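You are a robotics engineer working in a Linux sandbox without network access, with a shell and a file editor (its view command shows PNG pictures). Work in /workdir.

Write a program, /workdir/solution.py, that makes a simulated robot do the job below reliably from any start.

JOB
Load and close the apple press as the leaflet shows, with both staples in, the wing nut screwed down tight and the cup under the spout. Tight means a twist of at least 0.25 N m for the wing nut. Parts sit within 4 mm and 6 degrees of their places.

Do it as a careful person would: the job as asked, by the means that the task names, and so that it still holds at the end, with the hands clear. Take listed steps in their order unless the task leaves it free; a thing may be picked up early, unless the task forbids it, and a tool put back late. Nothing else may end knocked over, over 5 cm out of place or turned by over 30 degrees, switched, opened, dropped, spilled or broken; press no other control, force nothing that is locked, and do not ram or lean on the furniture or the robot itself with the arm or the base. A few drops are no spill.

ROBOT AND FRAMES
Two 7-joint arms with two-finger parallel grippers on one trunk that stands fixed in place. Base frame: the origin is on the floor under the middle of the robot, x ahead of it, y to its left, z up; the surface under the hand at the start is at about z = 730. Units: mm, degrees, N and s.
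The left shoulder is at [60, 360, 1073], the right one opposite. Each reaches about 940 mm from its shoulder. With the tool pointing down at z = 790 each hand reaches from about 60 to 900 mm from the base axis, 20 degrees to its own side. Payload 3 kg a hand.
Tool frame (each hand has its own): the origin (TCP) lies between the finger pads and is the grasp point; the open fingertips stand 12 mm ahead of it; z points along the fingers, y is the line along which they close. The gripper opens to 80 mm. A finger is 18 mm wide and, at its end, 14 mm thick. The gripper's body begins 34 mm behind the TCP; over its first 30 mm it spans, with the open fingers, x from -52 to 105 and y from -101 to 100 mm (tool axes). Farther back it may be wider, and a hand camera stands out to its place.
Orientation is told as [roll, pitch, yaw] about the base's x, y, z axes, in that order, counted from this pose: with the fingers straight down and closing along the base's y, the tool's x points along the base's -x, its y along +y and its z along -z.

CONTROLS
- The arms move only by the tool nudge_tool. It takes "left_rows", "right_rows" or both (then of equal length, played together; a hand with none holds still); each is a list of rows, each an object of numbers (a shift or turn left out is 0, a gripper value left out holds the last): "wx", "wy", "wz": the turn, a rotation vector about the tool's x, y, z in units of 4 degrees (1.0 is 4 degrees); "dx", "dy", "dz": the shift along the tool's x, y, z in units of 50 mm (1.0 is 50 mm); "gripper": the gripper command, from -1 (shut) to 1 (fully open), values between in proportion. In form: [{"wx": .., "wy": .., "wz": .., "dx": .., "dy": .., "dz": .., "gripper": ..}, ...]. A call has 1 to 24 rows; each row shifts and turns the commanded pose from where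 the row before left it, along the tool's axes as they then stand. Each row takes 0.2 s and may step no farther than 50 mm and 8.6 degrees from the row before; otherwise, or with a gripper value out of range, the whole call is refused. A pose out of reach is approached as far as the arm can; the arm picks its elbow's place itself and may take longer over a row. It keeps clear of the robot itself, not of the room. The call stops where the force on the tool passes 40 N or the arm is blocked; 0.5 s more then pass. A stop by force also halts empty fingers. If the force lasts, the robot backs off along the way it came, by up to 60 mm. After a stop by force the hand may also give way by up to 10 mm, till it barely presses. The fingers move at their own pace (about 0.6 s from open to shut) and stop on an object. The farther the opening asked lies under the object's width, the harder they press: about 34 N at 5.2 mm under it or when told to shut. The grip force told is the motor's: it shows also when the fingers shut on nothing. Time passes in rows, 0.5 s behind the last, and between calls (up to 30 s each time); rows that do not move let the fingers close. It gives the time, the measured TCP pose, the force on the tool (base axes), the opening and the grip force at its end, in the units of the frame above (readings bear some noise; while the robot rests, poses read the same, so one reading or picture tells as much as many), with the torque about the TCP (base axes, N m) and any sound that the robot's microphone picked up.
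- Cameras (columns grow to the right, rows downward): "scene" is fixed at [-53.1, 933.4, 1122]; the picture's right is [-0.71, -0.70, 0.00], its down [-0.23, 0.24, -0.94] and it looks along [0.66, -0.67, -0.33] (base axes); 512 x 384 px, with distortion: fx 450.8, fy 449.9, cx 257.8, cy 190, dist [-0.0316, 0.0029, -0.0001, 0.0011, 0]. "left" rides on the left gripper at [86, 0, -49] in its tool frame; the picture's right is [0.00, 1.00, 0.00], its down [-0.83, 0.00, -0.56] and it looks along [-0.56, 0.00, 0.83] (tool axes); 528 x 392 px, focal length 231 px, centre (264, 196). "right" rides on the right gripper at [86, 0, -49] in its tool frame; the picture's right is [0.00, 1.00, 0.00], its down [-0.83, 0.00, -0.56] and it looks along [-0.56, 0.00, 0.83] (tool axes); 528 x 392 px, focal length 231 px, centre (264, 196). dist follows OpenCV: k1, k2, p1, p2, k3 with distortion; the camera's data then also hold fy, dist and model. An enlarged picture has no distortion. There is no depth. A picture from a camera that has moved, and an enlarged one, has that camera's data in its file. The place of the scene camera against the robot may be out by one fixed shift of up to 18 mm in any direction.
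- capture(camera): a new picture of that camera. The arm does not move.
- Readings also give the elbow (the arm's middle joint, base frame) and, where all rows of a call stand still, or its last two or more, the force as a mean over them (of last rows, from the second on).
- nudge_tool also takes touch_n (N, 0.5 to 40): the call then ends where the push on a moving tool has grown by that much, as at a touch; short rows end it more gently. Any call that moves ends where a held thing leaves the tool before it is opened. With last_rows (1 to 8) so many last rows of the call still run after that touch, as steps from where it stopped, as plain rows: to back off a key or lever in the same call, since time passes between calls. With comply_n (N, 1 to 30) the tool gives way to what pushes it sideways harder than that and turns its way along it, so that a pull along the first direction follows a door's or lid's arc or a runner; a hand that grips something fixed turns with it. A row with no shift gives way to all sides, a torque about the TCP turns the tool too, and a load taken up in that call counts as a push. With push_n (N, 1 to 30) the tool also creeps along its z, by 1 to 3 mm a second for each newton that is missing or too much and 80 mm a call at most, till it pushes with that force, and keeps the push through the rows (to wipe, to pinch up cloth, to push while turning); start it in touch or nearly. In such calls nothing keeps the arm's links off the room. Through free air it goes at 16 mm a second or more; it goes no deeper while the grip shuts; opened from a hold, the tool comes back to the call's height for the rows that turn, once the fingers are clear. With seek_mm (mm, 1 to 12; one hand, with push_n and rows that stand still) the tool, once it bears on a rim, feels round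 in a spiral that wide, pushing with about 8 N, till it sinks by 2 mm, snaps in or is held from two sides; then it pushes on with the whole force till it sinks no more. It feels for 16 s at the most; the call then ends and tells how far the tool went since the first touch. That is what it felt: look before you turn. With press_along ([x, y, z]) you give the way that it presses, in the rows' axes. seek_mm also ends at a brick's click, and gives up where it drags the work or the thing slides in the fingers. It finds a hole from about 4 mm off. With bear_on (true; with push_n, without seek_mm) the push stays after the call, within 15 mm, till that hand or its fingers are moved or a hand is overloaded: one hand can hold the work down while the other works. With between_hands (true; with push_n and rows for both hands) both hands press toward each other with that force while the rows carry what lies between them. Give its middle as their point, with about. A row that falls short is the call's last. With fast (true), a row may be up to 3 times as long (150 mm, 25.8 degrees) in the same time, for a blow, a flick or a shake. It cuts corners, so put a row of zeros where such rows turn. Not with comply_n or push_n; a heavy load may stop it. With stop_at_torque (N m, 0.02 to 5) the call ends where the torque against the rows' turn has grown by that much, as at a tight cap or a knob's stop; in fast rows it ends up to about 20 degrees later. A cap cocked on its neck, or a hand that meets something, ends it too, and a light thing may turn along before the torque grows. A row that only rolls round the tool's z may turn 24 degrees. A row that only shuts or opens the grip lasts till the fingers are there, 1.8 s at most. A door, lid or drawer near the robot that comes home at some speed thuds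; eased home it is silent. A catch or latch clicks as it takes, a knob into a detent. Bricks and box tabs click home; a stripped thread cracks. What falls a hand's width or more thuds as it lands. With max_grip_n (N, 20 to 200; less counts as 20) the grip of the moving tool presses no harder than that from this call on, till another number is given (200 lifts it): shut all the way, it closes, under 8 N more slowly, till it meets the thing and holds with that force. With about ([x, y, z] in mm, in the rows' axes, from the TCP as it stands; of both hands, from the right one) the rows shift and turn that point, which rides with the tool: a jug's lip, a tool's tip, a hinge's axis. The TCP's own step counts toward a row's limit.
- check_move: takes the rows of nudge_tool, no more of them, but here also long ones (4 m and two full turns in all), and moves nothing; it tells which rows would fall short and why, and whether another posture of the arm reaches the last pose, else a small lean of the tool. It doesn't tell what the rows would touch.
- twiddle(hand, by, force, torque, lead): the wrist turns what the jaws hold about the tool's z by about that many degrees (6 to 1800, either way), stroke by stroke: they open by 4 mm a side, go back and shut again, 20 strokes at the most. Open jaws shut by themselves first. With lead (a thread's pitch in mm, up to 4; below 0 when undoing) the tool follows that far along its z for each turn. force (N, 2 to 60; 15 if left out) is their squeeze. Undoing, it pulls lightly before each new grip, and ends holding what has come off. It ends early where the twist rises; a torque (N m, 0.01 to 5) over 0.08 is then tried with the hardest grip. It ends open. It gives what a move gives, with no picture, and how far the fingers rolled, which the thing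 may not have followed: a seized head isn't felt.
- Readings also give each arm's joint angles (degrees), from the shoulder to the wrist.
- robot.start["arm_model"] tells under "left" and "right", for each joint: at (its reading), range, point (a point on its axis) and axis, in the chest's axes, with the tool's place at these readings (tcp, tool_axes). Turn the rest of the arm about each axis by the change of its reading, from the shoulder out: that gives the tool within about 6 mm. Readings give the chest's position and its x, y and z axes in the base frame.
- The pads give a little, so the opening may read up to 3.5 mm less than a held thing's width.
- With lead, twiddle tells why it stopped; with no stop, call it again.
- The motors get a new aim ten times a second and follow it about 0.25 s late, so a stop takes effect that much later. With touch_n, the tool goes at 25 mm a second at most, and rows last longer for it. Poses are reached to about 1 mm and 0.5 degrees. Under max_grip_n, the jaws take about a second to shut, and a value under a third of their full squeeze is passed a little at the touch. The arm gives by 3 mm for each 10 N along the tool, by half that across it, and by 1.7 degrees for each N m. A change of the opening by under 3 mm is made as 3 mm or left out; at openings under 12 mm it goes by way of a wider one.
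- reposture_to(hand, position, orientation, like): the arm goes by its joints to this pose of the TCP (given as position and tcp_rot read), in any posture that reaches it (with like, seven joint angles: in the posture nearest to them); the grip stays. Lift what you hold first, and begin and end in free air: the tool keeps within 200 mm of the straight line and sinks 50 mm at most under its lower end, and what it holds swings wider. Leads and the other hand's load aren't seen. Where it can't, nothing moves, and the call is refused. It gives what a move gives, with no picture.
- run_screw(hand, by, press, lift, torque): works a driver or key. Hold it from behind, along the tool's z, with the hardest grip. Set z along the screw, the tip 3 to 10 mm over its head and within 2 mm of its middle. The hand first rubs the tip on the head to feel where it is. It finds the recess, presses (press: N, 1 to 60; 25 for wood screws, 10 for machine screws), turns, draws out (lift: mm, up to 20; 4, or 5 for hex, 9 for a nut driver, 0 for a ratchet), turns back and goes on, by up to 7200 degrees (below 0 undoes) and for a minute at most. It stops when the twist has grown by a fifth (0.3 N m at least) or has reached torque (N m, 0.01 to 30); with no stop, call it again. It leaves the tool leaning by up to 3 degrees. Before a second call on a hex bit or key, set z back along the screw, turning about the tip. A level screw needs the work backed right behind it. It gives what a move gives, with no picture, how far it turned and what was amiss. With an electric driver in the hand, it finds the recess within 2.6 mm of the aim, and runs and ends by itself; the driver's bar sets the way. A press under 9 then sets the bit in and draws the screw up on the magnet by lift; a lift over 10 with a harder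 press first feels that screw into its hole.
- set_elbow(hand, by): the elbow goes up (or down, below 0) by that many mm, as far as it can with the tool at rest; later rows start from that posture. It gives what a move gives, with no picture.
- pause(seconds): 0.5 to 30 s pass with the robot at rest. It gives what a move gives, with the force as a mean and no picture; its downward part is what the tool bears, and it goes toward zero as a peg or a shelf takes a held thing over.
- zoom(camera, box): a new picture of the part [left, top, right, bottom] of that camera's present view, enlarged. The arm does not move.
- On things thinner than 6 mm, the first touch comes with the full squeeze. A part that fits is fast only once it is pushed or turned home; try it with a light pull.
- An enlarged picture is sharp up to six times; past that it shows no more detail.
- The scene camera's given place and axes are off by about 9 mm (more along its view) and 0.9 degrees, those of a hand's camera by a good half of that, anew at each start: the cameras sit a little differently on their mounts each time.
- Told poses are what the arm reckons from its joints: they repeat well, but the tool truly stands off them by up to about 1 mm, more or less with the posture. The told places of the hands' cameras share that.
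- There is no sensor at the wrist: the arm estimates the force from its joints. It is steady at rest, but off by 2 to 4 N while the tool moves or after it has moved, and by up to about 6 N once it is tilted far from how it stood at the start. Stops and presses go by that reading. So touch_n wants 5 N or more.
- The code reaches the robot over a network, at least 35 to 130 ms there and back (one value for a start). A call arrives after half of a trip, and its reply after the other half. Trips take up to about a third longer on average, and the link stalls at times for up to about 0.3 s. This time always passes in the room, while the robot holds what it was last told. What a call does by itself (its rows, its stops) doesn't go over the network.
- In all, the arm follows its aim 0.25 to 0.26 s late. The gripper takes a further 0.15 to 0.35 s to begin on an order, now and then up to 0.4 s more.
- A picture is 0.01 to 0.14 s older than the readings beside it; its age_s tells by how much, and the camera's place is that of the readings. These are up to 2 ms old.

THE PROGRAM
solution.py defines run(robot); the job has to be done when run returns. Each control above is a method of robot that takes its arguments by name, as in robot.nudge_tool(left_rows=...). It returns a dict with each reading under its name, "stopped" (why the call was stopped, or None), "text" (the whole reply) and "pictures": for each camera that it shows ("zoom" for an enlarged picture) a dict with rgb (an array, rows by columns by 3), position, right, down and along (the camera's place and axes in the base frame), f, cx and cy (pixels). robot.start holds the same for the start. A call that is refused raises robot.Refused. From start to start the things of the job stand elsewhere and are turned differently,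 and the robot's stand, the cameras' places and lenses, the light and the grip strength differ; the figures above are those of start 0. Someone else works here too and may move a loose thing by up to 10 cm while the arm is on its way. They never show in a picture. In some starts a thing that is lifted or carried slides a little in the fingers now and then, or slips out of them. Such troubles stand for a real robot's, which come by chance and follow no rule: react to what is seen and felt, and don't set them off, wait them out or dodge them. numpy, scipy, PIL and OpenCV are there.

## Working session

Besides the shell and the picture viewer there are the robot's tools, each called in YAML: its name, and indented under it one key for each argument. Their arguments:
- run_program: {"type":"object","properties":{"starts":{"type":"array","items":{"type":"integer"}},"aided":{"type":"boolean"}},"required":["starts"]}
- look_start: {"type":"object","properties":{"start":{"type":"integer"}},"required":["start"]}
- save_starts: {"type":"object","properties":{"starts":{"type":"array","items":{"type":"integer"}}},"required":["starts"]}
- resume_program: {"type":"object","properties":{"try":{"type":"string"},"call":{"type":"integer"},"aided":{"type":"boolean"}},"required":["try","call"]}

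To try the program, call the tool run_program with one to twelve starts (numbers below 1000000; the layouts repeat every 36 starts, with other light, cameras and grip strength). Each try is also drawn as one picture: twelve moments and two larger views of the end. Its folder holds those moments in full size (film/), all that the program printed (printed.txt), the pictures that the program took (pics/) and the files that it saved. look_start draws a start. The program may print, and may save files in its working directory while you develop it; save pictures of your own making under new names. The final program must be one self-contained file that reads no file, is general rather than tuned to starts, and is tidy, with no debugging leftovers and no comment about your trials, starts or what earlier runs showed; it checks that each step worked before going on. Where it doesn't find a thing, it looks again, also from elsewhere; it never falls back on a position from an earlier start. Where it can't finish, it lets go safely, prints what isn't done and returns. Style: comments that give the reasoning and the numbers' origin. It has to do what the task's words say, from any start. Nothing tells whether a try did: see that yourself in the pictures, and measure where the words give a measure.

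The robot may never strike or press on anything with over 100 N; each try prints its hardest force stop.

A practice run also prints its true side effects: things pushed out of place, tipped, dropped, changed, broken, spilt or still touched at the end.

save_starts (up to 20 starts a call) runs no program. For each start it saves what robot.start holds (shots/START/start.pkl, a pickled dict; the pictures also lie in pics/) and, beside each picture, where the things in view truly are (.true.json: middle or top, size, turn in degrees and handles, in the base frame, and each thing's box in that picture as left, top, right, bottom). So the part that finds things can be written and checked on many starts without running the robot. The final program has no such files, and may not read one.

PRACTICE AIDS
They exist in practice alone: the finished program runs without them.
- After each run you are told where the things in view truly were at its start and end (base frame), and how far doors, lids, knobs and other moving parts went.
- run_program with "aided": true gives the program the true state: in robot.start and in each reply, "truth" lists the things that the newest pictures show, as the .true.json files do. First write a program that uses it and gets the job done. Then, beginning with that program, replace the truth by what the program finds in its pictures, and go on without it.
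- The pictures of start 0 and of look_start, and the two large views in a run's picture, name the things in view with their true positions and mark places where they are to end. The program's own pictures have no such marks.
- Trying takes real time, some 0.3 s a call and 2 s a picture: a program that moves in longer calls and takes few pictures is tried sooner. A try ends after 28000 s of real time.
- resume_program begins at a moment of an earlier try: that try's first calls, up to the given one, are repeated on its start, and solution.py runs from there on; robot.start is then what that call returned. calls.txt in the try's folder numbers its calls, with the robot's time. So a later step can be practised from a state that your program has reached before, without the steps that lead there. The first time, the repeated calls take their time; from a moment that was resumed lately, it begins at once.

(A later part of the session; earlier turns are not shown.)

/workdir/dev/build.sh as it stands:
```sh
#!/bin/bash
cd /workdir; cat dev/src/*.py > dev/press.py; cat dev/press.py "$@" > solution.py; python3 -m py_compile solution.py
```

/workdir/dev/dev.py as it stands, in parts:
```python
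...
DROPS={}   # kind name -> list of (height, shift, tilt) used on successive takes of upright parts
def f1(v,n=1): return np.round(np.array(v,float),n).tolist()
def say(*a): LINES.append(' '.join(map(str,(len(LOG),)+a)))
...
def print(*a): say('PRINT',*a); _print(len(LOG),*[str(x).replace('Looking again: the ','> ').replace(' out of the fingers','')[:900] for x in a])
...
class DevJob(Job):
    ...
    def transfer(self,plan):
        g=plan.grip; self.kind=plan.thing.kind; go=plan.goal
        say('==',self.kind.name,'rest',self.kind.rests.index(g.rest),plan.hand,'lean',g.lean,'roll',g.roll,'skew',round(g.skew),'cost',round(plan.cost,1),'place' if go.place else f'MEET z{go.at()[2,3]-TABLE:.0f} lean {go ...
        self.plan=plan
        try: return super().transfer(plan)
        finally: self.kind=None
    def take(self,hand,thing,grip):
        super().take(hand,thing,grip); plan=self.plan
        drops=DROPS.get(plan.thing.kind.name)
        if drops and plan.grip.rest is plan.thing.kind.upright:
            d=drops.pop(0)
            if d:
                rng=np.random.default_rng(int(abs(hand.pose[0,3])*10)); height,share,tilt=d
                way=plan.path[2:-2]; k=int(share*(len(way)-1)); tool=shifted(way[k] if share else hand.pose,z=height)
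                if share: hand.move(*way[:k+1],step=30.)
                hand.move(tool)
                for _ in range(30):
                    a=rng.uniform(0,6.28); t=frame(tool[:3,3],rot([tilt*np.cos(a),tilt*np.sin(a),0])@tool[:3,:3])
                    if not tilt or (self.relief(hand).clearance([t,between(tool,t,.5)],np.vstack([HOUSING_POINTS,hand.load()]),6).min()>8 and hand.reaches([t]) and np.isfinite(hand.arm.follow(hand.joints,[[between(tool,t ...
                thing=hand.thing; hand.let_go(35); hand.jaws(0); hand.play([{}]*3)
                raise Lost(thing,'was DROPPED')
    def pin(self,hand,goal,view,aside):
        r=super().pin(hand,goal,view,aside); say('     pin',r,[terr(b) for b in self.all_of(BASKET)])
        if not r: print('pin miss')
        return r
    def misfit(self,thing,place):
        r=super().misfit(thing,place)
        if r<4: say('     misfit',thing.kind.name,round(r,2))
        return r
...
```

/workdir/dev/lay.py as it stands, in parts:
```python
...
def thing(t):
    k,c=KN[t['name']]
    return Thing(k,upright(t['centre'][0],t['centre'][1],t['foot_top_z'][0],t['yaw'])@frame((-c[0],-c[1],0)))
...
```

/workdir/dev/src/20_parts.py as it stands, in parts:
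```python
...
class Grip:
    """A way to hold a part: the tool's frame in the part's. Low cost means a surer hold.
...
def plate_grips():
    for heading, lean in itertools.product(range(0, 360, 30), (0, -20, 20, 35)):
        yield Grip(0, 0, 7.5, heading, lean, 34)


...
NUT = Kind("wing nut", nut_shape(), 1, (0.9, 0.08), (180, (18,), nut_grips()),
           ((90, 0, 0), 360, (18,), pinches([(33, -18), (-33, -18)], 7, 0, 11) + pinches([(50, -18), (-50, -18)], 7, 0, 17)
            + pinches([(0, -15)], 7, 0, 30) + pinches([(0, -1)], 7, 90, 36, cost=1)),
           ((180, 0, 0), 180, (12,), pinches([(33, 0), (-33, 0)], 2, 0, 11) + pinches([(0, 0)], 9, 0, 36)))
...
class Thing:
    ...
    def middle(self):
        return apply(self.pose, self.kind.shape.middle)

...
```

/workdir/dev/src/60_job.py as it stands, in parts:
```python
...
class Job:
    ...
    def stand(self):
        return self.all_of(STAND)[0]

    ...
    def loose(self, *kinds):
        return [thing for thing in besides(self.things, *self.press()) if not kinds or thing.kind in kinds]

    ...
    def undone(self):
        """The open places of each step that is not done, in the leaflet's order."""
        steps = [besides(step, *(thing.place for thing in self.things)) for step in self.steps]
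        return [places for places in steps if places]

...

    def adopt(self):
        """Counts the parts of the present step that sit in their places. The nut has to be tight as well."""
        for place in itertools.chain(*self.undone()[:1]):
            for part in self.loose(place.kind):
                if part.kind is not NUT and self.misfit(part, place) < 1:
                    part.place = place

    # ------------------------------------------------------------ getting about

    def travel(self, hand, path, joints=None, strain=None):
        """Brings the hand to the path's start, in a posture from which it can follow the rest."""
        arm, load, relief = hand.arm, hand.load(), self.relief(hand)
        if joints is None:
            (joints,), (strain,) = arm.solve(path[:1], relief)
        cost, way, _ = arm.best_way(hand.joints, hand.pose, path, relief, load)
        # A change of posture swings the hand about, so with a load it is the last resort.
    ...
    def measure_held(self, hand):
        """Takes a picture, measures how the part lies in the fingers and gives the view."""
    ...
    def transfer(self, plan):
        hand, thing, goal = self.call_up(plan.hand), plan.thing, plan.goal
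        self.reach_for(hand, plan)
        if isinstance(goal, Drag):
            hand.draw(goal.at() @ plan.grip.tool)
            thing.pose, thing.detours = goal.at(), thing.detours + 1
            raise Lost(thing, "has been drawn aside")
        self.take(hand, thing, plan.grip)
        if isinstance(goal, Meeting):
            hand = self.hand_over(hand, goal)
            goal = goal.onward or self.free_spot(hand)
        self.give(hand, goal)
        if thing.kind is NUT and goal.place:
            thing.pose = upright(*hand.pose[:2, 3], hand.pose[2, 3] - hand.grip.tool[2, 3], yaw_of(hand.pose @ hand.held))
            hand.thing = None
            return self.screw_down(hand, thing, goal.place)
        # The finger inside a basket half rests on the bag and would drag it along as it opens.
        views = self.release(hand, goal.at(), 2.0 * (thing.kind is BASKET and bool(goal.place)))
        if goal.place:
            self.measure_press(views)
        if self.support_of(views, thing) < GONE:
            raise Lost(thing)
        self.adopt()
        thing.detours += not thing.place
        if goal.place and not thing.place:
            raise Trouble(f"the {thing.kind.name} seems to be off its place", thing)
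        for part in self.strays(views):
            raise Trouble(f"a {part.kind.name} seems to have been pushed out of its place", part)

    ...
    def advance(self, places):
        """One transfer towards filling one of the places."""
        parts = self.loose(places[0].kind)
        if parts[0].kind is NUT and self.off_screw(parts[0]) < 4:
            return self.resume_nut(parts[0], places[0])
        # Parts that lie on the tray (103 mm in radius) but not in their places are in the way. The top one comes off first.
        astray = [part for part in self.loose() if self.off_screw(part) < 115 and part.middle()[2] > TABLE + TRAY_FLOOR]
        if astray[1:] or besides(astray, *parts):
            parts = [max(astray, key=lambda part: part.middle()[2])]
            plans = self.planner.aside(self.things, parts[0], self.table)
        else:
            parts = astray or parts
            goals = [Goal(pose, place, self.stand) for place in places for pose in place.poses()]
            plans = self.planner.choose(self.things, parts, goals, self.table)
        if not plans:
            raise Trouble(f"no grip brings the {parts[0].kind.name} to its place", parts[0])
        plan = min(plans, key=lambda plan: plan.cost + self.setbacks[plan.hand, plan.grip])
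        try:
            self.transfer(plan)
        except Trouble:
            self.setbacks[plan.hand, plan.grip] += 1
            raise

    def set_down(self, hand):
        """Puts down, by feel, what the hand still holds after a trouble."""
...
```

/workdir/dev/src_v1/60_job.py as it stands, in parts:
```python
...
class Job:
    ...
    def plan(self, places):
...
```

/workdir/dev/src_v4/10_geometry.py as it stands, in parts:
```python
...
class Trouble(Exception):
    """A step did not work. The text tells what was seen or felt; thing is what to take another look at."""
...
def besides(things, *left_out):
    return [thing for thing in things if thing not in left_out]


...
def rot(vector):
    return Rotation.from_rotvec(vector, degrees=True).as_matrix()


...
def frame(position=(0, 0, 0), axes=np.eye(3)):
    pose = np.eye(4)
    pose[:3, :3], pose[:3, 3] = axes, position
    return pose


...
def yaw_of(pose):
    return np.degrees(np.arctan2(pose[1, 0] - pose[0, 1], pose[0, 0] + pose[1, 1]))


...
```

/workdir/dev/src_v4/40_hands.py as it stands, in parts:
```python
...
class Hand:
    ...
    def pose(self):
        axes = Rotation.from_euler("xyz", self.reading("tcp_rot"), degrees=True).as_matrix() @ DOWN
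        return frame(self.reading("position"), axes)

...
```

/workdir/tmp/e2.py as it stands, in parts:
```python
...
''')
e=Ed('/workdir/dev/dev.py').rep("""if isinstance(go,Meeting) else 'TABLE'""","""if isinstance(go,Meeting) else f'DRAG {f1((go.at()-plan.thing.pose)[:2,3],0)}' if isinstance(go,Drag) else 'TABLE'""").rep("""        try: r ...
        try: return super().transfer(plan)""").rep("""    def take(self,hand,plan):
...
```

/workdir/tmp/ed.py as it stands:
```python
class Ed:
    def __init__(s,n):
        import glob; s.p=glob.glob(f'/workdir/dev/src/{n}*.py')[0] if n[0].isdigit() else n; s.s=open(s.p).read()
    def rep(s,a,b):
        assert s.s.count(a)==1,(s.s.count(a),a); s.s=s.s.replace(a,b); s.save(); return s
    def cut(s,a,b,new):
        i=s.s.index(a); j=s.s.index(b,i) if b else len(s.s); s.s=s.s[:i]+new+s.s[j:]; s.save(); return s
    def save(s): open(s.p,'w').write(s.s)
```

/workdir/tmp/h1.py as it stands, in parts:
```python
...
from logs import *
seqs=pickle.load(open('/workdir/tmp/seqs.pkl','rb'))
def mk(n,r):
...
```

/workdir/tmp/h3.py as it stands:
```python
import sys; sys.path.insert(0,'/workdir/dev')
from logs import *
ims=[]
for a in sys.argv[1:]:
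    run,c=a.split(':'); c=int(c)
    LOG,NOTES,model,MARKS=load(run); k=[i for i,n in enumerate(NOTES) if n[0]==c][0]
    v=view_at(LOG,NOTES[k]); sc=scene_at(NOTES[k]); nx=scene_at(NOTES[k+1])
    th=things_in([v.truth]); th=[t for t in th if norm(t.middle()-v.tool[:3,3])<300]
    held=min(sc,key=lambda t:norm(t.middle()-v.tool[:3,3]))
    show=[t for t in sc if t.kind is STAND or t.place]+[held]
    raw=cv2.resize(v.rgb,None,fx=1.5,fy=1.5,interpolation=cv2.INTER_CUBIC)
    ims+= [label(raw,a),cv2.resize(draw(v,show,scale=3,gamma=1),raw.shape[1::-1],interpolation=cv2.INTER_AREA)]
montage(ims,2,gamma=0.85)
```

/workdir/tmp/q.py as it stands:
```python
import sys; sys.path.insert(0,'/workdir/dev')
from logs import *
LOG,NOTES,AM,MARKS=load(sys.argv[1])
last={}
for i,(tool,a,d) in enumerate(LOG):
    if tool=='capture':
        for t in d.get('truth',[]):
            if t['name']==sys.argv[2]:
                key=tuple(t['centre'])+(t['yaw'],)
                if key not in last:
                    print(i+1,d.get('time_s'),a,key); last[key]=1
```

```bash
cd /workdir && cat > tmp/e1.py <<'EOF'
import sys; sys.path.insert(0,'/workdir/tmp')
from ed import Ed
e=Ed('60')
e.rep('''        for part in self.strays(views):
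            raise''','''        for part in self.strays(views) if goal.place else ():
            raise''')
e.cut('''    def adopt(self):''','''    # ------------------------------------------------------------ getting about''','''    def adopt(self):
        """Counts the parts that sit in their places, up to the first open step. The nut has to be tight as well."""
        for places in self.undone():
            for place in places:
                for part in self.loose(place.kind):
                    if part.kind is not NUT and self.misfit(part, place) < 1:
                        part.place = place
            if besides(places, *(thing.place for thing in self.things)):
                return

''')
e.rep('''f"no grip brings the {parts[0].kind.name} to its place"''','''f"no grip brings the {parts[0].kind.name} to where it has to go"''')
e=Ed('dev/dev.py')
e.rep('''        try: return super().transfer(plan)
''','''        if go.place and SHIFTS.get(self.kind.name) and (s:=SHIFTS[self.kind.name].pop(0)):
            own=go.own; go.own=own@frame((s[0],s[1],0))
            try: super().transfer(plan)
            except Trouble as t:
                if 'off its place' not in str(t): raise
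            plan.thing.place,plan.thing.pose=go.place,self.stand.pose@own; self.blind=s[2]; print('SHIFTED',self.kind.name); return
        try: return super().transfer(plan)
''')
e.rep('''    def pin(self,hand,goal,view,aside):''','''    blind=0
    def strays(self,views):
        if self.blind>0: self.blind-=len(views)==2; return {}
        return super().strays(views)
    def pin(self,hand,goal,view,aside):''')
e.rep('''def f1(v,n=1)''','''SHIFTS={}  # kind name -> list of (x, y, releases without the check for strays) used on successive placings
def f1(v,n=1)''')
EOF
python tmp/e1.py && cat > dev/cfg.py <<'EOF'
DROPS.update({'bag':[(40,0,50)],'basket half':[(50,0,45)],'staple':[(0,0,0),(10,0.3,0)],'board':[(60,0,50)],'block':[(50,0,50)],'thrust plate':[(20,0,0)],'wing nut':[(60,0,50)],'cup':[(50,0,50)]})
EOF
cat > dev/cfg2.py <<'EOF'
SHIFTS.update({'bag':[None,(3,-4.5,1)],'block':[None,(5,0,1)]})
DROPS.update({'wing nut':[(60,0,50)],'cup':[(50,0,50)]})
EOF
./dev/build.sh dev/dev.py dev/cfg2.py && python -c "import solution"
```

```text
(no output)
```

run_program:
  starts: [144]
  aided: true

```text
start 144: the program ran to its end; ended at 2054 s after 1401 calls; force stops 0; side effects: none; picture: runs/028_start144/film.png
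truly, at the start (base frame, mm): press stand middle [591.0, 139.0, 854.0], turned -92.0 degrees; basket half middle [393.0, 391.0, 774.0], turned 170.0 degrees; pomace bag middle [857.0, 457.0, 767.0], turned -70.0 degrees; press board middle [636.0, -147.0, 744.0], turned -75.0 degrees; basket staple middle [658.0, 661.0, 764.0], turned -58.0 degrees; press block middle [526.0, -132.0, 741.0], turned 173.0 degrees; press block middle [413.0, 106.0, 741.0], turned 165.0 degrees; basket half middle [858.0, 221.0, 774.0], turned -102.0 degrees; pomace bag middle [652.0, 436.0, 767.0], turned 105.0 degrees; press board middle [747.0, -122.0, 744.0], turned -90.0 degrees; basket staple middle [605.0, 628.0, 764.0], turned -58.0 degrees; press block middle [350.0, -44.0, 741.0], turned 17.0 degrees; press block middle [597.0, -281.0, 741.0], turned -96.0 degrees; thrust plate middle [504.0, -362.0, 740.0], turned 175.0 degrees; juice cup middle [368.0, 652.0, 752.0], turned -159.0 degrees; wing nut middle [647.0, -375.0, 745.0], turned -33.0 degrees
truly, at the end (base frame, mm): press stand middle [591.0, 139.0, 854.0], turned -92.0 degrees; basket half middle [636.0, 178.0, 850.0], turned -92.0 degrees; basket half middle [550.0, 181.0, 850.0], turned 88.0 degrees; pomace bag middle [551.0, 182.0, 847.0], turned 88.0 degrees; press board middle [555.0, 180.0, 898.0], turned 88.0 degrees; basket staple middle [596.0, 274.0, 880.0], turned -93.0 degrees; juice cup middle [588.0, 34.0, 770.0], turned 179.0 degrees
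115 SHIFTED bag
227 Looking again: a bag seems to have been pushed out of its place.
474 > staple slipped.
665 SHIFTED block
731 Looking again: a block seems to have been pushed out of its place.
905 > block slipped.
1021 > wing nut was DROPPED.
1069 > wing nut does not lie in the fingers as it was gripped.
1322 > cup was DROPPED.
1401 The press is loaded and closed, the wing nut is tight and the cup is under the spout.
```

```bash
cd /workdir && export OMP_NUM_THREADS=1 OPENBLAS_NUM_THREADS=1 && python tmp/end.py 028; grep -vE "^[0-9]+ +(held|loc|grasp|misfit|lower True|stroke|reposture)" runs/028_start144/dev.txt | cut -c1-170
```

```text
028_start144 n15 worst 2.6 | bag 0,1.1 -2,-2.0 |hal -1,-0.4 -1,-1.6 |sta 0,0.9 -0,0.3 |boa 1,-0.0 0,-0.3 |blo 0,-0.0 -0,0.2 -0,0.6 0,0.6 |pla 1,-0.4 |nut -0,0.6 |cup -1,0.7
2 survey
46 missing []
46 == bag rest 0 left lean 25 roll 0.0 skew 0 cost 1.5 place [652.0, 435.0, 767.0] grip [-26.0, 42.0, 61.0] t 76.5
83 == bag rest 0 left lean -25 roll 0.0 skew 0 cost 2.7 place [858.0, 458.0, 767.0] grip [-26.0, 42.0, 61.0] t 148.9
115 PRINT SHIFTED bag
115 == basket half rest 0 left lean 52 roll 0.0 skew 0 cost 3.6 place [393.0, 391.0, 774.0] grip [22.0, 76.0, 87.0] t 190.9
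157 == basket half rest 0 left lean -25 roll 0.0 skew 0 cost 6.2 TABLE [857.0, 221.0, 774.0] grip [-59.0, 53.0, 88.0] t 251.4
189 == basket half rest 0 left lean 45 roll 0.0 skew 0 cost 6.2 place [468.0, 466.0, 774.0] grip [42.0, 67.0, 94.0] t 297.8
227 PRINT Looking again: a bag seems to have been pushed out of its place.
230 look around bag [636.0, 177.0, 847.0]
243 missing []
243 == basket half rest 0 left lean 45 roll 0.0 skew 0 cost 4.5 TABLE [635.0, 178.0, 850.0] grip [0.0, 79.0, 94.0] t 372.1
274 == basket half rest 0 left lean 45 roll 0.0 skew 0 cost 4.6 TABLE [549.0, 180.0, 850.0] grip [0.0, 79.0, 94.0] t 420.1
307 == bag rest 0 left lean -15 roll 0.0 skew 0 cost 3.6 place [631.0, 175.0, 847.0] grip [-26.0, 42.0, 60.0] t 465.2
344 == basket half rest 0 left lean 52 roll 0.0 skew 0 cost 3.3 place [381.0, 442.0, 774.0] grip [0.0, 79.0, 87.0] t 511.2
379 == basket half rest 0 left lean 45 roll 0.0 skew 0 cost 4.1 place [300.0, 217.0, 774.0] grip [-22.0, 76.0, 88.0] t 558.5
420 == staple rest 0 left lean 0 roll 0.0 skew 0 cost 0.2 place [606.0, 628.0, 764.0] grip [2.0, 0.0, 53.0] t 611.6
453      pin True ['err [-0.6, -0.5, -0.1] -0.1 tilt 0.0/0', 'err [0.6, -0.2, -0.1] 0.8 tilt 0.0/0']
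458 == staple rest 0 left lean 20 roll 0.0 skew 0 cost 1.4 place [657.0, 661.0, 764.0] grip [2.0, 0.0, 55.0] t 659.1
474       stopped: stopped in row 4 (left hand): the held thing left the tool; the commanded pose is now the measured one
474 PRINT Looking again: the staple slipped out of the fingers.
477 look around staple [657.0, 660.0, 804.0]
491    find staple 3 s [(np.float64(0.92), 0, [657.0, 661.0, 764.0], 'err [-0.3, -0.4, 0.0] 2.3 tilt 0.0/0')]
491 missing []
491 == staple rest 0 left lean 20 roll 0.0 skew 0 cost 1.4 place [657.0, 661.0, 764.0] grip [-2.0, 0.0, 55.0] t 713.4
526      pin True ['err [0.0, -0.2, -0.1] 0.4 tilt 0.0/0', 'err [0.7, 0.2, -0.1] -0.1 tilt 0.0/0']
531 == board rest 0 left lean 0 roll 0.0 skew 0 cost 0.5 place [635.0, -147.0, 744.0] grip [0.0, 41.0, 26.0] t 771.6
560 == board rest 0 right lean 0 roll 0.0 skew 0 cost 1.7 place [749.0, -122.0, 744.0] grip [0.0, 41.0, 26.0] t 810.7
595 == block rest 0 left lean 45 roll 0.0 skew 0 cost 1.7 place [349.0, -45.0, 741.0] grip [0.0, -14.0, 18.0] t 862.2
634 == block rest 0 left lean -20 roll 0.0 skew 0 cost 2.5 place [596.0, -282.0, 741.0] grip [0.0, 26.0, 17.0] t 924.0
665 PRINT SHIFTED block
665 == block rest 0 left lean 20 roll 0.0 skew 0 cost 1.2 place [526.0, -133.0, 741.0] grip [0.0, 26.0, 17.0] t 968.9
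699 == block rest 0 left lean 20 roll 0.0 skew 0 cost 1.3 place [413.0, 106.0, 741.0] grip [0.0, 26.0, 17.0] t 1014.7
731 PRINT Looking again: a block seems to have been pushed out of its place.
734 look around block [594.0, 219.0, 907.0]
748 missing []
748 == block rest 0 left lean 20 roll 0.0 skew 0 cost 1.3 TABLE [563.0, 180.0, 929.0] grip [0.0, -26.0, 17.0] t 1085.7
780 == block rest 0 left lean -20 roll 0.0 skew 0 cost 1.4 TABLE [623.0, 177.0, 929.0] grip [0.0, -26.0, 17.0] t 1127.1
816 == block rest 0 left lean 45 roll 0.0 skew 0 cost 2.9 place [594.0, 222.0, 907.0] grip [0.0, -14.0, 18.0] t 1176.3
853 == block rest 0 left lean -20 roll 0.0 skew 0 cost 1.3 place [606.0, 427.0, 741.0] grip [0.0, -26.0, 17.0] t 1220.4
886 == block rest 0 left lean -20 roll 0.0 skew 0 cost 1.3 place [400.0, 489.0, 741.0] grip [0.0, -26.0, 17.0] t 1264.9
905       stopped: stopped in row 10 (left hand): the held thing left the tool; the commanded pose is now the measured one
905        heard: thud
905 PRINT Looking again: the block slipped out of the fingers.
908 look around block [459.0, 350.0, 857.0]
929    find block 6 s [(np.float64(1.01), 0, [447.0, 378.0, 741.0], 'err [-0.4, -0.7, -0.2] 0.0 tilt 0.0/0')]
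929 missing []
929 == block rest 0 left lean 20 roll 0.0 skew 0 cost 1.3 place [447.0, 378.0, 741.0] grip [0.0, -26.0, 17.0] t 1320.5
962 == thrust plate rest 0 right lean 0 roll 0.0 skew 0 cost 0.3 place [504.0, -362.0, 740.0] grip [0.0, 0.0, 20.0] t 1367.7
997 == wing nut rest 0 right lean 0 roll 0 skew 0 cost 0.2 place [648.0, -376.0, 745.0] grip [0.0, 0.0, 21.0] t 1421.4
1021 PRINT Looking again: the wing nut was DROPPED.
1024 look around wing nut [651.0, -373.0, 848.0]
1038    find wing nut 7 s [(np.float64(1.02), 2, [692.0, -465.0, 745.0], '')]
1038 missing []
1038 == wing nut rest 2 right lean 0 roll 0 skew 0 cost 3.9 MEET z294 lean 0 place [692.0, -465.0, 745.0] grip [-33.0, -0.0, 16.0] t 1486.5
1069 PRINT Looking again: the wing nut does not lie in the fingers as it was gripped.
1083 look around wing nut [420.0, -168.0, 745.0]
1101 missing []
1101 == wing nut rest 2 right lean 0 roll 0 skew 0 cost 3.7 MEET z294 lean 0 place [423.0, -170.0, 745.0] grip [-33.0, -0.0, 16.0] t 1607.2
1298       stopped: stopped in row 7 (left hand): the torque grew by the amount asked; the commanded pose is now the measured one
1303 == cup rest 0 left lean 58 roll 0.0 skew 0 cost 2.8 place [368.0, 652.0, 752.0] grip [0.0, 0.0, 33.0] t 1905.8
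1322 PRINT Looking again: the cup was DROPPED.
1325 look around cup [370.0, 659.0, 847.0]
1339    find cup 3 s [(np.float64(0.89), 1, [456.0, 667.0, 755.0], 'err [-0.4, -0.7, 0.9] -0.0 tilt 84.6/87')]
1339 missing []
1339 == cup rest 1 left lean 0 roll 0 skew 0 cost 3.4 MEET z258 lean -21 place [456.0, 667.0, 755.0] grip [-2.0, 0.0, 13.0] t 1960.2
1401 PRINT The press is loaded and closed, the wing nut is tight and the cup is under the spout.
```

```bash
cd /workdir && export OMP_NUM_THREADS=1 OPENBLAS_NUM_THREADS=1; awk '$1>=1038 && $1<=1165' runs/028_start144/dev.txt | cut -c1-160; python tmp/q.py 028_start144 "wing nut" | sed -n 1,14p; python tmp/h3.py 028_start144:1069
```

```text
1038      loc stand 0.66 540 by [0.9, 0.1, 0.0] 0.1 
1038    find wing nut 7 s [(np.float64(1.02), 2, [692.0, -465.0, 745.0], '')]
1038 missing []
1038 == wing nut rest 2 right lean 0 roll 0 skew 0 cost 3.9 MEET z294 lean 0 place [692.0, -465.0, 745.0] grip [-33.0, -0.0, 16.0] t 1486.5
1043      loc wing nut 0.74 187 by [-0.5, 0.8, 0.0] 0.0 
1043      loc wing nut 0.76 187 by [-0.4, 0.5, -0.8] 0.9 
1043      loc stand None 1 by [0.0, 0.0, 0.0] 0.0 
1049      loc wing nut 0.68 167 by [-0.4, 0.5, 0.0] 0.5 
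1050      grasp right w 11.2 of 11 off 0.8 F [0.4, -0.4, -0.2]
1052      held wing nut 0.76 77 by [-0.2, 0.0, 0.1] 0.3 err [-1.6, -0.2, 0.7] -18.9 tilt 179.8/180
1056      held wing nut 0.77 76 by [-0.1, -1.0, 0.1] 0.6 err [-1.6, -1.4, 1.0] 60.2 tilt 89.5/90
1064      held wing nut 0.4 80 by [-0.0, 0.4, -0.7] 0.1 err [-1.1, 0.1, 0.9] 60.3 tilt 90.1/88
1069 PRINT Looking again: the wing nut does not lie in the fingers as it was gripped.
1075      lower True [0.2, -0.7, 2.4] w 11.2 F [-1.2, 2.1, -3.2]
1083 look around wing nut [420.0, -168.0, 745.0]
1101      loc stand 0.59 864 by [0.3, -0.1, 0.0] 0.1 
1101 missing []
1101 == wing nut rest 2 right lean 0 roll 0 skew 0 cost 3.7 MEET z294 lean 0 place [423.0, -170.0, 745.0] grip [-33.0, -0.0, 16.0] t 1607.2
1111      loc wing nut 0.82 259 by [-0.1, -0.2, 0.0] 0.0 
1111      loc wing nut 0.81 263 by [0.0, -0.1, -0.3] 0.3 
1111      loc stand None 0 by [0.0, 0.0, 0.0] 0.0 
1117      loc wing nut 0.71 311 by [0.2, -0.3, 0.0] 0.0 
1118      grasp right w 11.2 of 11 off 0.4 F [-0.9, 1.2, -0.1]
1120      held wing nut 0.76 313 by [0.3, -0.7, 0.2] 0.3 err [0.2, -0.7, 0.5] 75.4 tilt 179.7/180
1124      held wing nut 0.7 308 by [-0.5, -0.5, -0.3] 0.8 err [-0.1, -0.4, -1.8] 60.6 tilt 89.4/90
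1131      held wing nut 0.73 315 by [-0.0, -0.5, 0.1] 0.1 err [0.2, -1.1, -0.8] 62.0 tilt 90.0/91
1133      loc wing nut 0.83 175 by [0.5, -0.6, 0.1] 0.8 err [0.5, -1.7, -0.8] 61.6 tilt 90.6/91
1135      loc wing nut 0.78 255 by [0.5, 0.3, -0.1] 0.4 err [0.5, -0.9, -2.0] 62.1 tilt 90.3/91
1138      grasp left w 36.1 of 36 off 0.2 F [0.8, 1.3, -0.2]
1144       reposture right 
1146      held wing nut 0.57 279 by [-0.3, 0.6, -0.1] 1.1 err [0.2, 0.1, -1.2] 60.5 tilt 91.2/91
1153      held wing nut 0.62 281 by [-0.3, 0.2, -0.2] 0.1 err [-1.8, -0.4, 0.2] -0.1 tilt 0.3/1
1153      loc stand 0.66 1195 by [-0.8, 0.2, 0.0] 0.1 err [0.4, -0.1, -0.2] -0.0 tilt 0.0/0
1155      held wing nut 0.61 283 by [-0.1, 0.3, 0.2] 0.1 err [-2.0, -0.2, -0.7] -0.1 tilt 0.4/1
1155      loc stand 0.66 1197 by [-0.1, 0.2, 0.0] 0.0 err [0.3, 0.1, -0.2] -0.0 tilt 0.0/0
1160      lower True [-1.2, 0.4, 11.8] w 36.1 F [1.1, 0.8, 0.0]
1161      stroke False [-0.8, -0.4, 261.9] w 36.1 F [-4.5, 1.5, 5.1] T 0.1
1165      loc wing nut 0.66 303 by [0.9, -0.5, -0.0] 0.6 err [0.1, -0.0, -0.1] 0.3 tilt 0.0/0
9 None {'camera': 'right'} (647.0, -375.0, 745.0, -33.0)
1013 None {'camera': 'right'} (647.0, -376.0, 785.0, -33.0)
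1052 None {'camera': 'right'} (692.0, -465.0, 784.0, -43.0)
1056 None {'camera': 'right'} (483.0, -252.0, 1023.0, 0.0)
1064 None {'camera': 'right'} (483.0, -33.0, 1023.0, 0.0)
1120 None {'camera': 'right'} (423.0, -170.0, 785.0, -59.0)
1124 None {'camera': 'right'} (482.0, -253.0, 1026.0, 0.0)
1131 None {'camera': 'right'} (482.0, -33.0, 1025.0, -2.0)
1135 None {'camera': 'left'} (482.0, -33.0, 1026.0, -2.0)
1146 None {'camera': 'left'} (482.0, -33.0, 1024.0, -1.0)
1153 None {'camera': 'left'} (595.0, 179.0, 1001.0, 178.0)
1165 None {'camera': 'left'} (593.0, 179.0, 986.0, 156.0)
1176 None {'camera': 'left'} (593.0, 179.0, 986.0, 11.0)
1187 None {'camera': 'left'} (593.0, 179.0, 985.0, -167.0)Traceback (most recent call last):
  File "/workdir/tmp/h3.py", line 6, in <module>
    LOG,NOTES,model,MARKS=load(run); k=[i for i,n in enumerate(NOTES) if n[0]==c][0]
                                       ~~~~~~~~~~~~~~~~~~~~~~~~~~~~~~~~~~~~~~~~~~^^^
IndexError: list index out of range
```

```bash
cd /workdir && cat > tmp/e1.py <<'EOF'
import sys; sys.path.insert(0,'/workdir/tmp')
from ed import Ed
e=Ed('dev/dev.py')
e.rep("height,share,tilt=d\n","height,share,tilt=d[:3]\n")
e.rep("a=rng.uniform(0,6.28); t=","a=rng.uniform(0,6.28) if len(d)<4 else np.radians(yaw_of(hand.thing.pose)+d[3]+rng.normal(0,_)); t=")
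EOF
python tmp/e1.py && cat > dev/cfg.py <<'EOF'
DROPS.update({'bag':[(40,0,55,0),(40,0,55,180)],'basket half':[(50,0,60,0)],'board':[(60,0,80)],'block':[(50,0,50)],'thrust plate':[(0,0.8,0)],'wing nut':[(0,0.9,0)],'cup':[(0,0.5,0)]})
EOF
./dev/build.sh dev/dev.py dev/cfg.py && python -c "import solution"
```

```text
(no output)
```

run_program:
  starts: [146,150]
  aided: true

```text
start 146: the program ran to its end; ended at 2655 s after 1552 calls; force stops 0; side effects: none; picture: runs/029_start146/film.png
truly, at the start (base frame, mm): press stand middle [646.0, 155.0, 854.0], turned 179.0 degrees; basket half middle [436.0, 598.0, 774.0], turned -107.0 degrees; pomace bag middle [787.0, 400.0, 767.0], turned -32.0 degrees; press board middle [631.0, -114.0, 744.0], turned -96.0 degrees; basket staple middle [702.0, 701.0, 764.0], turned -68.0 degrees; press block middle [314.0, 176.0, 741.0], turned -150.0 degrees; press block middle [478.0, -56.0, 741.0], turned -143.0 degrees; basket half middle [601.0, 457.0, 774.0], turned -80.0 degrees; pomace bag middle [896.0, 547.0, 767.0], turned 178.0 degrees; press board middle [752.0, -64.0, 744.0], turned -99.0 degrees; basket staple middle [645.0, 677.0, 764.0], turned -68.0 degrees; press block middle [422.0, 59.0, 741.0], turned 17.0 degrees; press block middle [512.0, -192.0, 741.0], turned 168.0 degrees; thrust plate middle [649.0, -270.0, 740.0], turned -155.0 degrees; juice cup middle [312.0, 286.0, 752.0], turned -169.0 degrees; wing nut middle [765.0, -281.0, 745.0], turned 69.0 degrees
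truly, at the end (base frame, mm): press stand middle [646.0, 155.0, 854.0], turned 179.0 degrees; basket half middle [686.0, 197.0, 850.0], turned -1.0 degrees; pomace bag middle [686.0, 198.0, 847.0], turned 0.0 degrees; press board middle [684.0, 113.0, 898.0], turned 179.0 degrees; basket staple middle [589.0, 153.0, 880.0], turned -2.0 degrees; press block middle [646.0, 151.0, 907.0], turned -1.0 degrees; press block middle [685.0, 123.0, 929.0], turned -92.0 degrees; basket half middle [684.0, 108.0, 850.0], turned 179.0 degrees; press board middle [687.0, 192.0, 898.0], turned -1.0 degrees; basket staple middle [780.0, 152.0, 880.0], turned -4.0 degrees; press block middle [725.0, 152.0, 907.0], turned -2.0 degrees; press block middle [687.0, 182.0, 929.0], turned 89.0 degrees; thrust plate middle [592.0, -147.0, 740.0], turned 87.0 degrees; juice cup middle [312.0, 286.0, 752.0], turned -169.0 degrees; wing nut middle [765.0, -281.0, 745.0], turned 69.0 degrees
70 > bag was DROPPED.
108 > bag was DROPPED.
185 > bag slipped.
292 > basket half was DROPPED.
423 > staple slipped.
527 > staple slipped.
644 > board was DROPPED.
801 > block was DROPPED.
834 > left hand touched something on its way to the block.
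933 > right arm cannot follow the way for the block.
1026 > thrust plate was DROPPED.
1170 > left hand touched something on its way to the block.
1190 > left hand ended 9 mm short (stopped in row 2 (left hand): the force on the tool changed by as much as was asked; the commanded pose now lies on the row's line, as far along as the tool got).
1312 Looking again: a board seems to have been pushed out of its place.
1404 Looking again: no grip brings the thrust plate to where it has to go.
1423 Looking again: no grip brings the thrust plate to where it has to go.
1444 Looking again: no grip brings the thrust plate to where it has to go.
1461 Looking again: no grip brings the thrust plate to where it has to go.
1478 Looking again: no grip brings the thrust plate to where it has to go.
1495 Looking again: no grip brings the thrust plate to where it has to go.
1512 Looking again: no grip brings the thrust plate to where it has to go.
1529 Looking again: no grip brings the thrust plate to where it has to go.
1546 Giving up: the thrust plate does not get into its place.
1552 Not done, since these are not in place: thrust plate, wing nut, cup.

start 150: the program ran to its end; ended at 1743 s after 1086 calls; force stops 0; side effects: none; picture: runs/029_start150/film.png
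truly, at the start (base frame, mm): press stand middle [432.0, 158.0, 854.0], turned -175.0 degrees; basket half middle [487.0, 496.0, 774.0], turned 102.0 degrees; pomace bag middle [822.0, 455.0, 767.0], turned -177.0 degrees; press board middle [584.0, -123.0, 744.0], turned -100.0 degrees; basket staple middle [651.0, 650.0, 764.0], turned -90.0 degrees; press block middle [570.0, 1.0, 741.0], turned -99.0 degrees; press block middle [746.0, -84.0, 741.0], turned 63.0 degrees; basket half middle [644.0, 443.0, 774.0], turned -87.0 degrees; pomace bag middle [773.0, 577.0, 767.0], turned -127.0 degrees; press board middle [805.0, 250.0, 744.0], turned 11.0 degrees; basket staple middle [589.0, 650.0, 764.0], turned -90.0 degrees; press block middle [729.0, 96.0, 741.0], turned -23.0 degrees; press block middle [386.0, -70.0, 741.0], turned -99.0 degrees; thrust plate middle [561.0, -319.0, 740.0], turned 93.0 degrees; juice cup middle [395.0, 699.0, 752.0], turned 50.0 degrees; wing nut middle [743.0, -234.0, 745.0], turned -108.0 degrees
truly, at the end (base frame, mm): press stand middle [432.0, 158.0, 854.0], turned -175.0 degrees; basket half middle [468.0, 205.0, 850.0], turned 4.0 degrees; press board middle [469.0, 198.0, 898.0], turned 4.0 degrees; basket staple middle [567.0, 168.0, 880.0], turned -176.0 degrees; press block middle [512.0, 164.0, 907.0], turned -177.0 degrees; press block middle [474.0, 132.0, 929.0], turned 95.0 degrees; basket half middle [476.0, 117.0, 850.0], turned -176.0 degrees; pomace bag middle [474.0, 119.0, 847.0], turned -176.0 degrees; press board middle [474.0, 123.0, 898.0], turned -177.0 degrees; basket staple middle [377.0, 153.0, 880.0], turned -176.0 degrees; press block middle [432.0, 161.0, 907.0], turned 3.0 degrees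; press block middle [468.0, 192.0, 929.0], turned 94.0 degrees; thrust plate middle [468.0, -31.0, 740.0], turned -100.0 degrees; juice cup middle [395.0, 699.0, 752.0], turned 50.0 degrees; wing nut middle [743.0, -234.0, 745.0], turned -108.0 degrees
63 > bag was DROPPED.
100 > bag was DROPPED.
232 > basket half was DROPPED.
452 > board was DROPPED.
565 > block was DROPPED.
719 > block has been drawn aside.
809 > thrust plate was DROPPED.
863 Looking again: no grip brings the thrust plate to where it has to go.
892 Looking again: no grip brings the thrust plate to where it has to go.
921 Looking again: no grip brings the thrust plate to where it has to go.
946 Looking again: no grip brings the thrust plate to where it has to go.
974 Looking again: no grip brings the thrust plate to where it has to go.
999 Looking again: no grip brings the thrust plate to where it has to go.
1027 Looking again: no grip brings the thrust plate to where it has to go.
1052 Looking again: no grip brings the thrust plate to where it has to go.
1080 Giving up: the thrust plate does not get into its place.
1086 Not done, since these are not in place: thrust plate, wing nut, cup.
```

```bash
cd /workdir && export OMP_NUM_THREADS=1 OPENBLAS_NUM_THREADS=1; grep -vE "^[0-9]+ +(held|loc|grasp|misfit|lower True|stroke|reposture|missing|heard|stopped)" runs/029_start146/dev.txt | cut -c1-170 | sed 's/np.float64//g' | awk '$1<1430'; echo;  grep -vE "^[0-9]+ +(held|loc|grasp|misfit|lower True|stroke|reposture|missing|heard|stopped)" runs/029_start150/dev.txt | cut -c1-170 | sed 's/np.float64//g' | awk '$1<870' | grep -E "find|PRINT|MEET|DRAG"
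```

```text
2 survey
46 == bag rest 0 left lean -25 roll 0.0 skew 0 cost 1.5 place [897.0, 546.0, 767.0] grip [26.0, 42.0, 61.0] t 77.8
63       check: left hand would fall short: row 1 (row 1: the arm is stretched; short by 2.0 mm and 4.0 degrees; no clear posture reaches the last pose from here; it does
64       check: left hand would fall short: row 1 (row 1: the arm is stretched; short by 1.0 mm and 6.0 degrees; no clear posture reaches the last pose from here; it does
65       check: left hand would fall short: row 1 (row 1: the arm is stretched; short by 0.0 mm and 7.0 degrees; no clear posture reaches the last pose from here; it does
70 PRINT Looking again: the bag was DROPPED.
73 look around bag [899.0, 528.0, 863.0]
88    find bag 8 s [((1.03), 0, [775.0, 387.0, 767.0], 'err [1.0, -0.9, 0.0] -0.3 tilt 0.0/0'), ((0.82), 2, [816.0, 482.0, 758.0], 'err [-1.0, 1.6, -0
88 == bag rest 0 left lean -15 roll 0.0 skew 0 cost 2.7 place [775.0, 387.0, 767.0] grip [-26.0, 42.0, 60.0] t 171.1
108 PRINT Looking again: the bag was DROPPED.
111 look around bag [764.0, 371.0, 856.0]
131    find bag 24 s [((1.13), 0, [761.0, 366.0, 767.0], 'err [0.8, -0.6, 0.0] -0.4 tilt 0.0/0')]
131 == bag rest 0 left lean 15 roll 0.0 skew 0 cost 1.9 place [761.0, 366.0, 767.0] grip [26.0, 42.0, 60.0] t 238.4
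167 == bag rest 2 left lean 20 roll 0 skew 0 cost 3.9 MEET z192 lean -25 place [817.0, 480.0, 757.0] grip [-30.0, 30.0, 37.0] t 304.8
185 PRINT Looking again: the bag slipped out of the fingers.
188 look around bag [760.0, 394.0, 868.0]
206    find bag 16 s [((1.04), 2, [733.0, 415.0, 757.0], 'err [-0.6, -1.3, -2.0] -5.4 tilt 92.9/90')]
206 == bag rest 2 left lean 0 roll 0 skew 0 cost 4.3 MEET z186 lean -25 place [733.0, 415.0, 757.0] grip [-30.0, 33.0, 37.0] t 363.4
268 == basket half rest 0 left lean 45 roll 0.0 skew 0 cost 4.3 place [601.0, 456.0, 774.0] grip [-22.0, 76.0, 88.0] t 463.7
292 PRINT Looking again: the basket half was DROPPED.
295 look around basket half [654.0, 463.0, 857.0]
309    find basket half 35 s [((1.1), 1, [714.0, 528.0, 770.0], 'err [0.1, -1.4, -1.0] -0.2 tilt 90.0/90')]
309 == basket half rest 1 left lean 0 roll 0 skew 0 cost 3.7 MEET z174 lean 52 place [714.0, 528.0, 770.0] grip [79.0, 7.0, 25.0] t 532.2
371 == basket half rest 0 left lean 45 roll 0.0 skew 0 cost 5.4 place [436.0, 596.0, 774.0] grip [42.0, 67.0, 88.0] t 658.6
406 == staple rest 0 left lean 0 roll 0.0 skew 0 cost 0.3 place [645.0, 675.0, 764.0] grip [-2.0, 0.0, 53.0] t 707.6
423 PRINT Looking again: the staple slipped out of the fingers.
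426 look around staple [616.0, 446.0, 863.0]
440    find staple 6 s [((0.93), 1, [592.0, 586.0, 734.0], 'err [0.1, -0.8, -0.5] 0.4 tilt 90.0/92')]
440 == staple rest 0 left lean 0 roll 0.0 skew 0 cost 0.3 place [702.0, 700.0, 764.0] grip [2.0, 0.0, 53.0] t 761.1
473      pin True ['err [0.3, -1.0, -0.1] 0.3 tilt 0.0/0', 'err [-0.2, -1.1, -0.1] -0.6 tilt 0.0/0']
478 == staple rest 1 left lean 0 roll 0 skew 0 cost 4.5 TABLE [592.0, 585.0, 734.0] grip [-10.0, 0.0, 29.0] t 822.7
507 == staple rest 1 right lean 0 roll 0 skew 0 cost 2.3 MEET z147 lean 0 place [300.0, -30.0, 733.0] grip [-10.0, 0.0, 29.0] t 863.5
527 PRINT Looking again: the staple slipped out of the fingers.
530 look around staple [323.0, -51.0, 841.0]
548    find staple 2 s [((0.88), 1, [326.0, -32.0, 734.0], 'err [-0.2, -1.1, -0.5] -0.9 tilt 90.0/92')]
548 == staple rest 1 right lean 0 roll 0 skew 0 cost 3.3 MEET z153 lean 0 place [326.0, -32.0, 734.0] grip [-10.0, 0.0, 14.0] t 946.2
607      pin True ['err [-0.3, -0.7, -0.1] -0.2 tilt 0.0/0', 'err [-0.7, -1.3, -0.1] -0.1 tilt 0.0/0']
612 == board rest 0 left lean 0 roll 0.0 skew 0 cost 0.9 place [631.0, -115.0, 744.0] grip [0.0, 41.0, 26.0] t 1060.2
632       check: left hand would fall short: row 1 (row 1: the arm is stretched; short by 2.0 mm and 33.0 degrees; no clear posture reaches the last pose from here; it do
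633       check: left hand would fall short: row 1 (row 1: the arm is stretched; short by 1.0 mm and 24.0 degrees; no clear posture reaches the last pose from here; it do
634       check: left hand would fall short: row 1 (row 1: the arm is stretched; short by 1.0 mm and 62.0 degrees; no clear posture reaches the last pose from here)
636       check: left hand would fall short: row 1 (row 1: the arm is stretched; short by 1.0 mm and 61.0 degrees; no clear posture reaches the last pose from here)
637       check: left hand would fall short: row 1 (row 1: the arm is stretched; short by 1.0 mm and 63.0 degrees; no clear posture reaches the last pose from here)
638       check: left hand would fall short: row 1 (row 1: the arm is stretched; short by 1.0 mm and 27.0 degrees; no clear posture reaches the last pose from here; it do
644 PRINT Looking again: the board was DROPPED.
647 look around board [642.0, -105.0, 852.0]
665    find board 9 s [((1.13), 0, [648.0, -56.0, 744.0], 'err [-0.0, -1.2, -0.4] 0.3 tilt 0.0/0')]
665 == board rest 0 left lean 0 roll 0.0 skew 0 cost 1.4 place [648.0, -56.0, 744.0] grip [0.0, 41.0, 26.0] t 1135.2
704 == board rest 0 right lean 0 roll 0.0 skew 0 cost 3.8 TABLE [752.0, -66.0, 744.0] grip [0.0, 41.0, 26.0] t 1203.7
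738 == board rest 0 left lean 35 roll 0.0 skew 0 cost 1.5 place [310.0, -59.0, 744.0] grip [0.0, 41.0, 29.0] t 1254.4
774 == block rest 0 left lean 45 roll 0.0 skew 0 cost 1.5 place [314.0, 176.0, 741.0] grip [0.0, -14.0, 18.0] t 1311.0
801 PRINT Looking again: the block was DROPPED.
804 look around block [310.0, 173.0, 837.0]
823    find block 3 s [((1.0), 0, [195.0, 154.0, 741.0], 'err [-1.0, -0.5, -0.2] 0.1 tilt 0.0/0')]
823 == block rest 0 left lean 45 roll 0.0 skew 0 cost 2.6 place [195.0, 154.0, 741.0] grip [0.0, 14.0, 18.0] t 1393.0
834 PRINT Looking again: the left hand touched something on its way to the block.
837 look around block [195.0, 154.0, 741.0]
855    find block 3 s [((1.04), 0, [216.0, 99.0, 741.0], 'err [0.0, -1.9, -0.2] -0.4 tilt 0.0/0')]
855 == block rest 0 left lean 20 roll 0.0 skew 0 cost 2.6 place [422.0, 58.0, 741.0] grip [0.0, -26.0, 17.0] t 1477.6
892 == block rest 0 left lean 20 roll 0.0 skew 0 cost 2.2 place [478.0, -58.0, 741.0] grip [0.0, -26.0, 17.0] t 1538.2
926 == block rest 0 right lean 20 roll 0.0 skew 0 cost 1.5 place [216.0, 99.0, 741.0] grip [0.0, 26.0, 17.0] t 1584.9
933       check: right hand would fall short: row 1 (row 1: the arm would meet the robot's body; short by 4.0 mm and 0.0 degrees; another posture of the arm reaches the l
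933 PRINT Looking again: the right arm cannot follow the way for the block.
936 == block rest 0 left lean -20 roll 0.0 skew 0 cost 1.6 place [512.0, -194.0, 741.0] grip [0.0, -26.0, 17.0] t 1614.5
971 == block rest 0 left lean 20 roll 0.0 skew 0 cost 1.7 place [216.0, 99.0, 741.0] grip [0.0, -26.0, 17.0] t 1676.2
1003 == thrust plate rest 0 right lean 20 roll 0.0 skew 0 cost 0.6 place [650.0, -272.0, 740.0] grip [0.0, 0.0, 22.0] t 1724.3
1026 PRINT Looking again: the thrust plate was DROPPED.
1029 look around thrust plate [682.0, 114.0, 1003.0]
1046    find thrust plate 2 s []
1046 survey
1091    find thrust plate 12 s [((1.2), 1, [592.0, -148.0, 740.0], 'err [-0.3, -0.7, 0.0] 0.0 tilt 180.0/180')]
1091 == block rest 0 left lean -20 roll 0.0 skew 0 cost 1.1 TABLE [688.0, 186.0, 929.0] grip [0.0, 26.0, 17.0] t 1891.2
1125 == block rest 0 left lean -20 roll 0.0 skew 0 cost 1.6 TABLE [690.0, 134.0, 929.0] grip [0.0, -26.0, 17.0] t 1949.9
1159 == block rest 0 left lean -20 roll 0.0 skew 0 cost 1.4 TABLE [726.0, 156.0, 907.0] grip [0.0, 14.0, 17.0] t 1998.4
1170 PRINT Looking again: the left hand touched something on its way to the block.
1173 look around block [727.0, 156.0, 907.0]
1187 == block rest 0 left lean 35 roll 0.0 skew 0 cost 2.2 TABLE [726.0, 156.0, 907.0] grip [0.0, 14.0, 18.0] t 2048.4
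1190 PRINT Looking again: the left hand ended 9 mm short (stopped in row 2 (left hand): the force on the tool changed by as much as was asked; the commanded pose now lies
1193 look around stand [645.0, 152.0, 854.0]
1207 == block rest 0 left lean 35 roll 0.0 skew 0 cost 2.5 TABLE [726.0, 157.0, 907.0] grip [0.0, -26.0, 18.0] t 2087.2
1242 == block rest 0 left lean 20 roll 0.0 skew 0 cost 3.2 place [646.0, 157.0, 907.0] grip [0.0, -26.0, 17.0] t 2135.4
1278 == block rest 0 left lean 20 roll 0.0 skew 0 cost 2.3 place [418.0, 501.0, 741.0] grip [0.0, -26.0, 17.0] t 2178.0
1312 PRINT Looking again: a board seems to have been pushed out of its place.
1315 look around board [686.0, 189.0, 898.0]
1329 == block rest 0 left lean -20 roll 0.0 skew 0 cost 1.1 place [693.0, 401.0, 741.0] grip [0.0, -26.0, 17.0] t 2265.3
1365 == block rest 0 left lean -20 roll 0.0 skew 0 cost 1.5 place [516.0, 390.0, 741.0] grip [0.0, -26.0, 17.0] t 2315.2
1404 PRINT Looking again: no grip brings the thrust plate to where it has to go.
1407 look around thrust plate [592.0, -148.0, 740.0]
1423 PRINT Looking again: no grip brings the thrust plate to where it has to go.
1426 look around thrust plate [592.0, -148.0, 740.0]

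63 PRINT Looking again: the bag was DROPPED.
79    find board 5 s [((0.79), 0, [806.0, 250.0, 744.0], 'err [0.9, 1.1, -0.4] -0.2 tilt 0.0/0')]
79    find bag 10 s [((1.09), 2, [751.0, 322.0, 757.0], 'err [0.1, -0.1, -2.2] -6.3 tilt 91.5/90')]
100 PRINT Looking again: the bag was DROPPED.
116    find bag 12 s [((1.13), 0, [758.0, 585.0, 767.0], 'err [0.7, 0.2, 0.0] 0.3 tilt 0.0/0')]
147 == bag rest 2 left lean 0 roll 0 skew 0 cost 4.8 MEET z278 lean -15 place [751.0, 322.0, 757.0] grip [-30.0, 33.0, 37.0] t 280.0
232 PRINT Looking again: the basket half was DROPPED.
250    find basket half 31 s [((1.07), 1, [787.0, 473.0, 770.0], 'err [0.6, 0.9, -1.0] -0.3 tilt 90.0/90')]
250 == basket half rest 1 left lean 0 roll 0 skew 0 cost 3.7 MEET z174 lean 52 place [787.0, 473.0, 770.0] grip [79.0, 7.0, 25.0] t 445.0
452 PRINT Looking again: the board was DROPPED.
473    find board 8 s [((1.03), 0, [589.0, -91.0, 744.0], 'err [1.0, 0.0, -0.4] -0.1 tilt 0.0/0')]
565 PRINT Looking again: the block was DROPPED.
588    find block 5 s [((0.85), 1, [449.0, 7.0, 742.0], 'err [0.8, 0.7, -0.3] -61.9 tilt 90.0/90')]
697 == block rest 1 left lean -20 roll 0.0 skew 0 cost 8.3 DRAG [-14.0, -99.0] [449.0, 7.0, 742.0] grip [-27.0, 0.0, 11.0] t 1134.3
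719 PRINT Looking again: the block has been drawn aside.
745    find block 6 s [((0.97), 0, [443.0, -34.0, 741.0], '')]
809 PRINT Looking again: the thrust plate was DROPPED.
827    find thrust plate 2 s [((0.99), 1, [470.0, -31.0, 740.0], 'err [2.4, -0.2, 0.0] -0.0 tilt 180.0/180')]
863 PRINT Looking again: no grip brings the thrust plate to where it has to go.
```

```bash
cd /workdir && cat > tmp/e1.py <<'EOF'
import sys; sys.path.insert(0,'/workdir/tmp')
from ed import Ed
e=Ed('20')
e.rep('''def nut_grips():''','''def chord_grips():
    # Upside down, the plate shows only its disc, which is wider than the jaws open. They take a chord 24 mm off its middle.
    for heading, side in itertools.product(range(0, 360, 30), (1, -1)):
        yield Grip(*rot([0, 0, heading])[:2, 0] * side * (24 + 9), 6, heading, 0, 74)


def nut_grips():''')
e.rep('''plate_grips()), ((180, 0, 0), 0, (19,)))''','''plate_grips()),
             ((180, 0, 0), 0, (19,), chord_grips()))''')
EOF
python tmp/e1.py && cat > dev/cfg3.py <<'EOF'
DROPS.update({'thrust plate':[(70,0,85)]*1})
_steps=leaflet_steps
def leaflet_steps(): return [_steps()[6]]
def give(self,hand,goal):
    if goal.place: print('GIVE reached'); self.measure_held(hand); self.steps=[]; self.set_down(hand); raise Trouble('end')
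    Job.give(self,hand,goal)
DevJob.give=give
EOF
./dev/build.sh dev/dev.py dev/cfg3.py && python -c "import solution"
```

```text
(no output)
```

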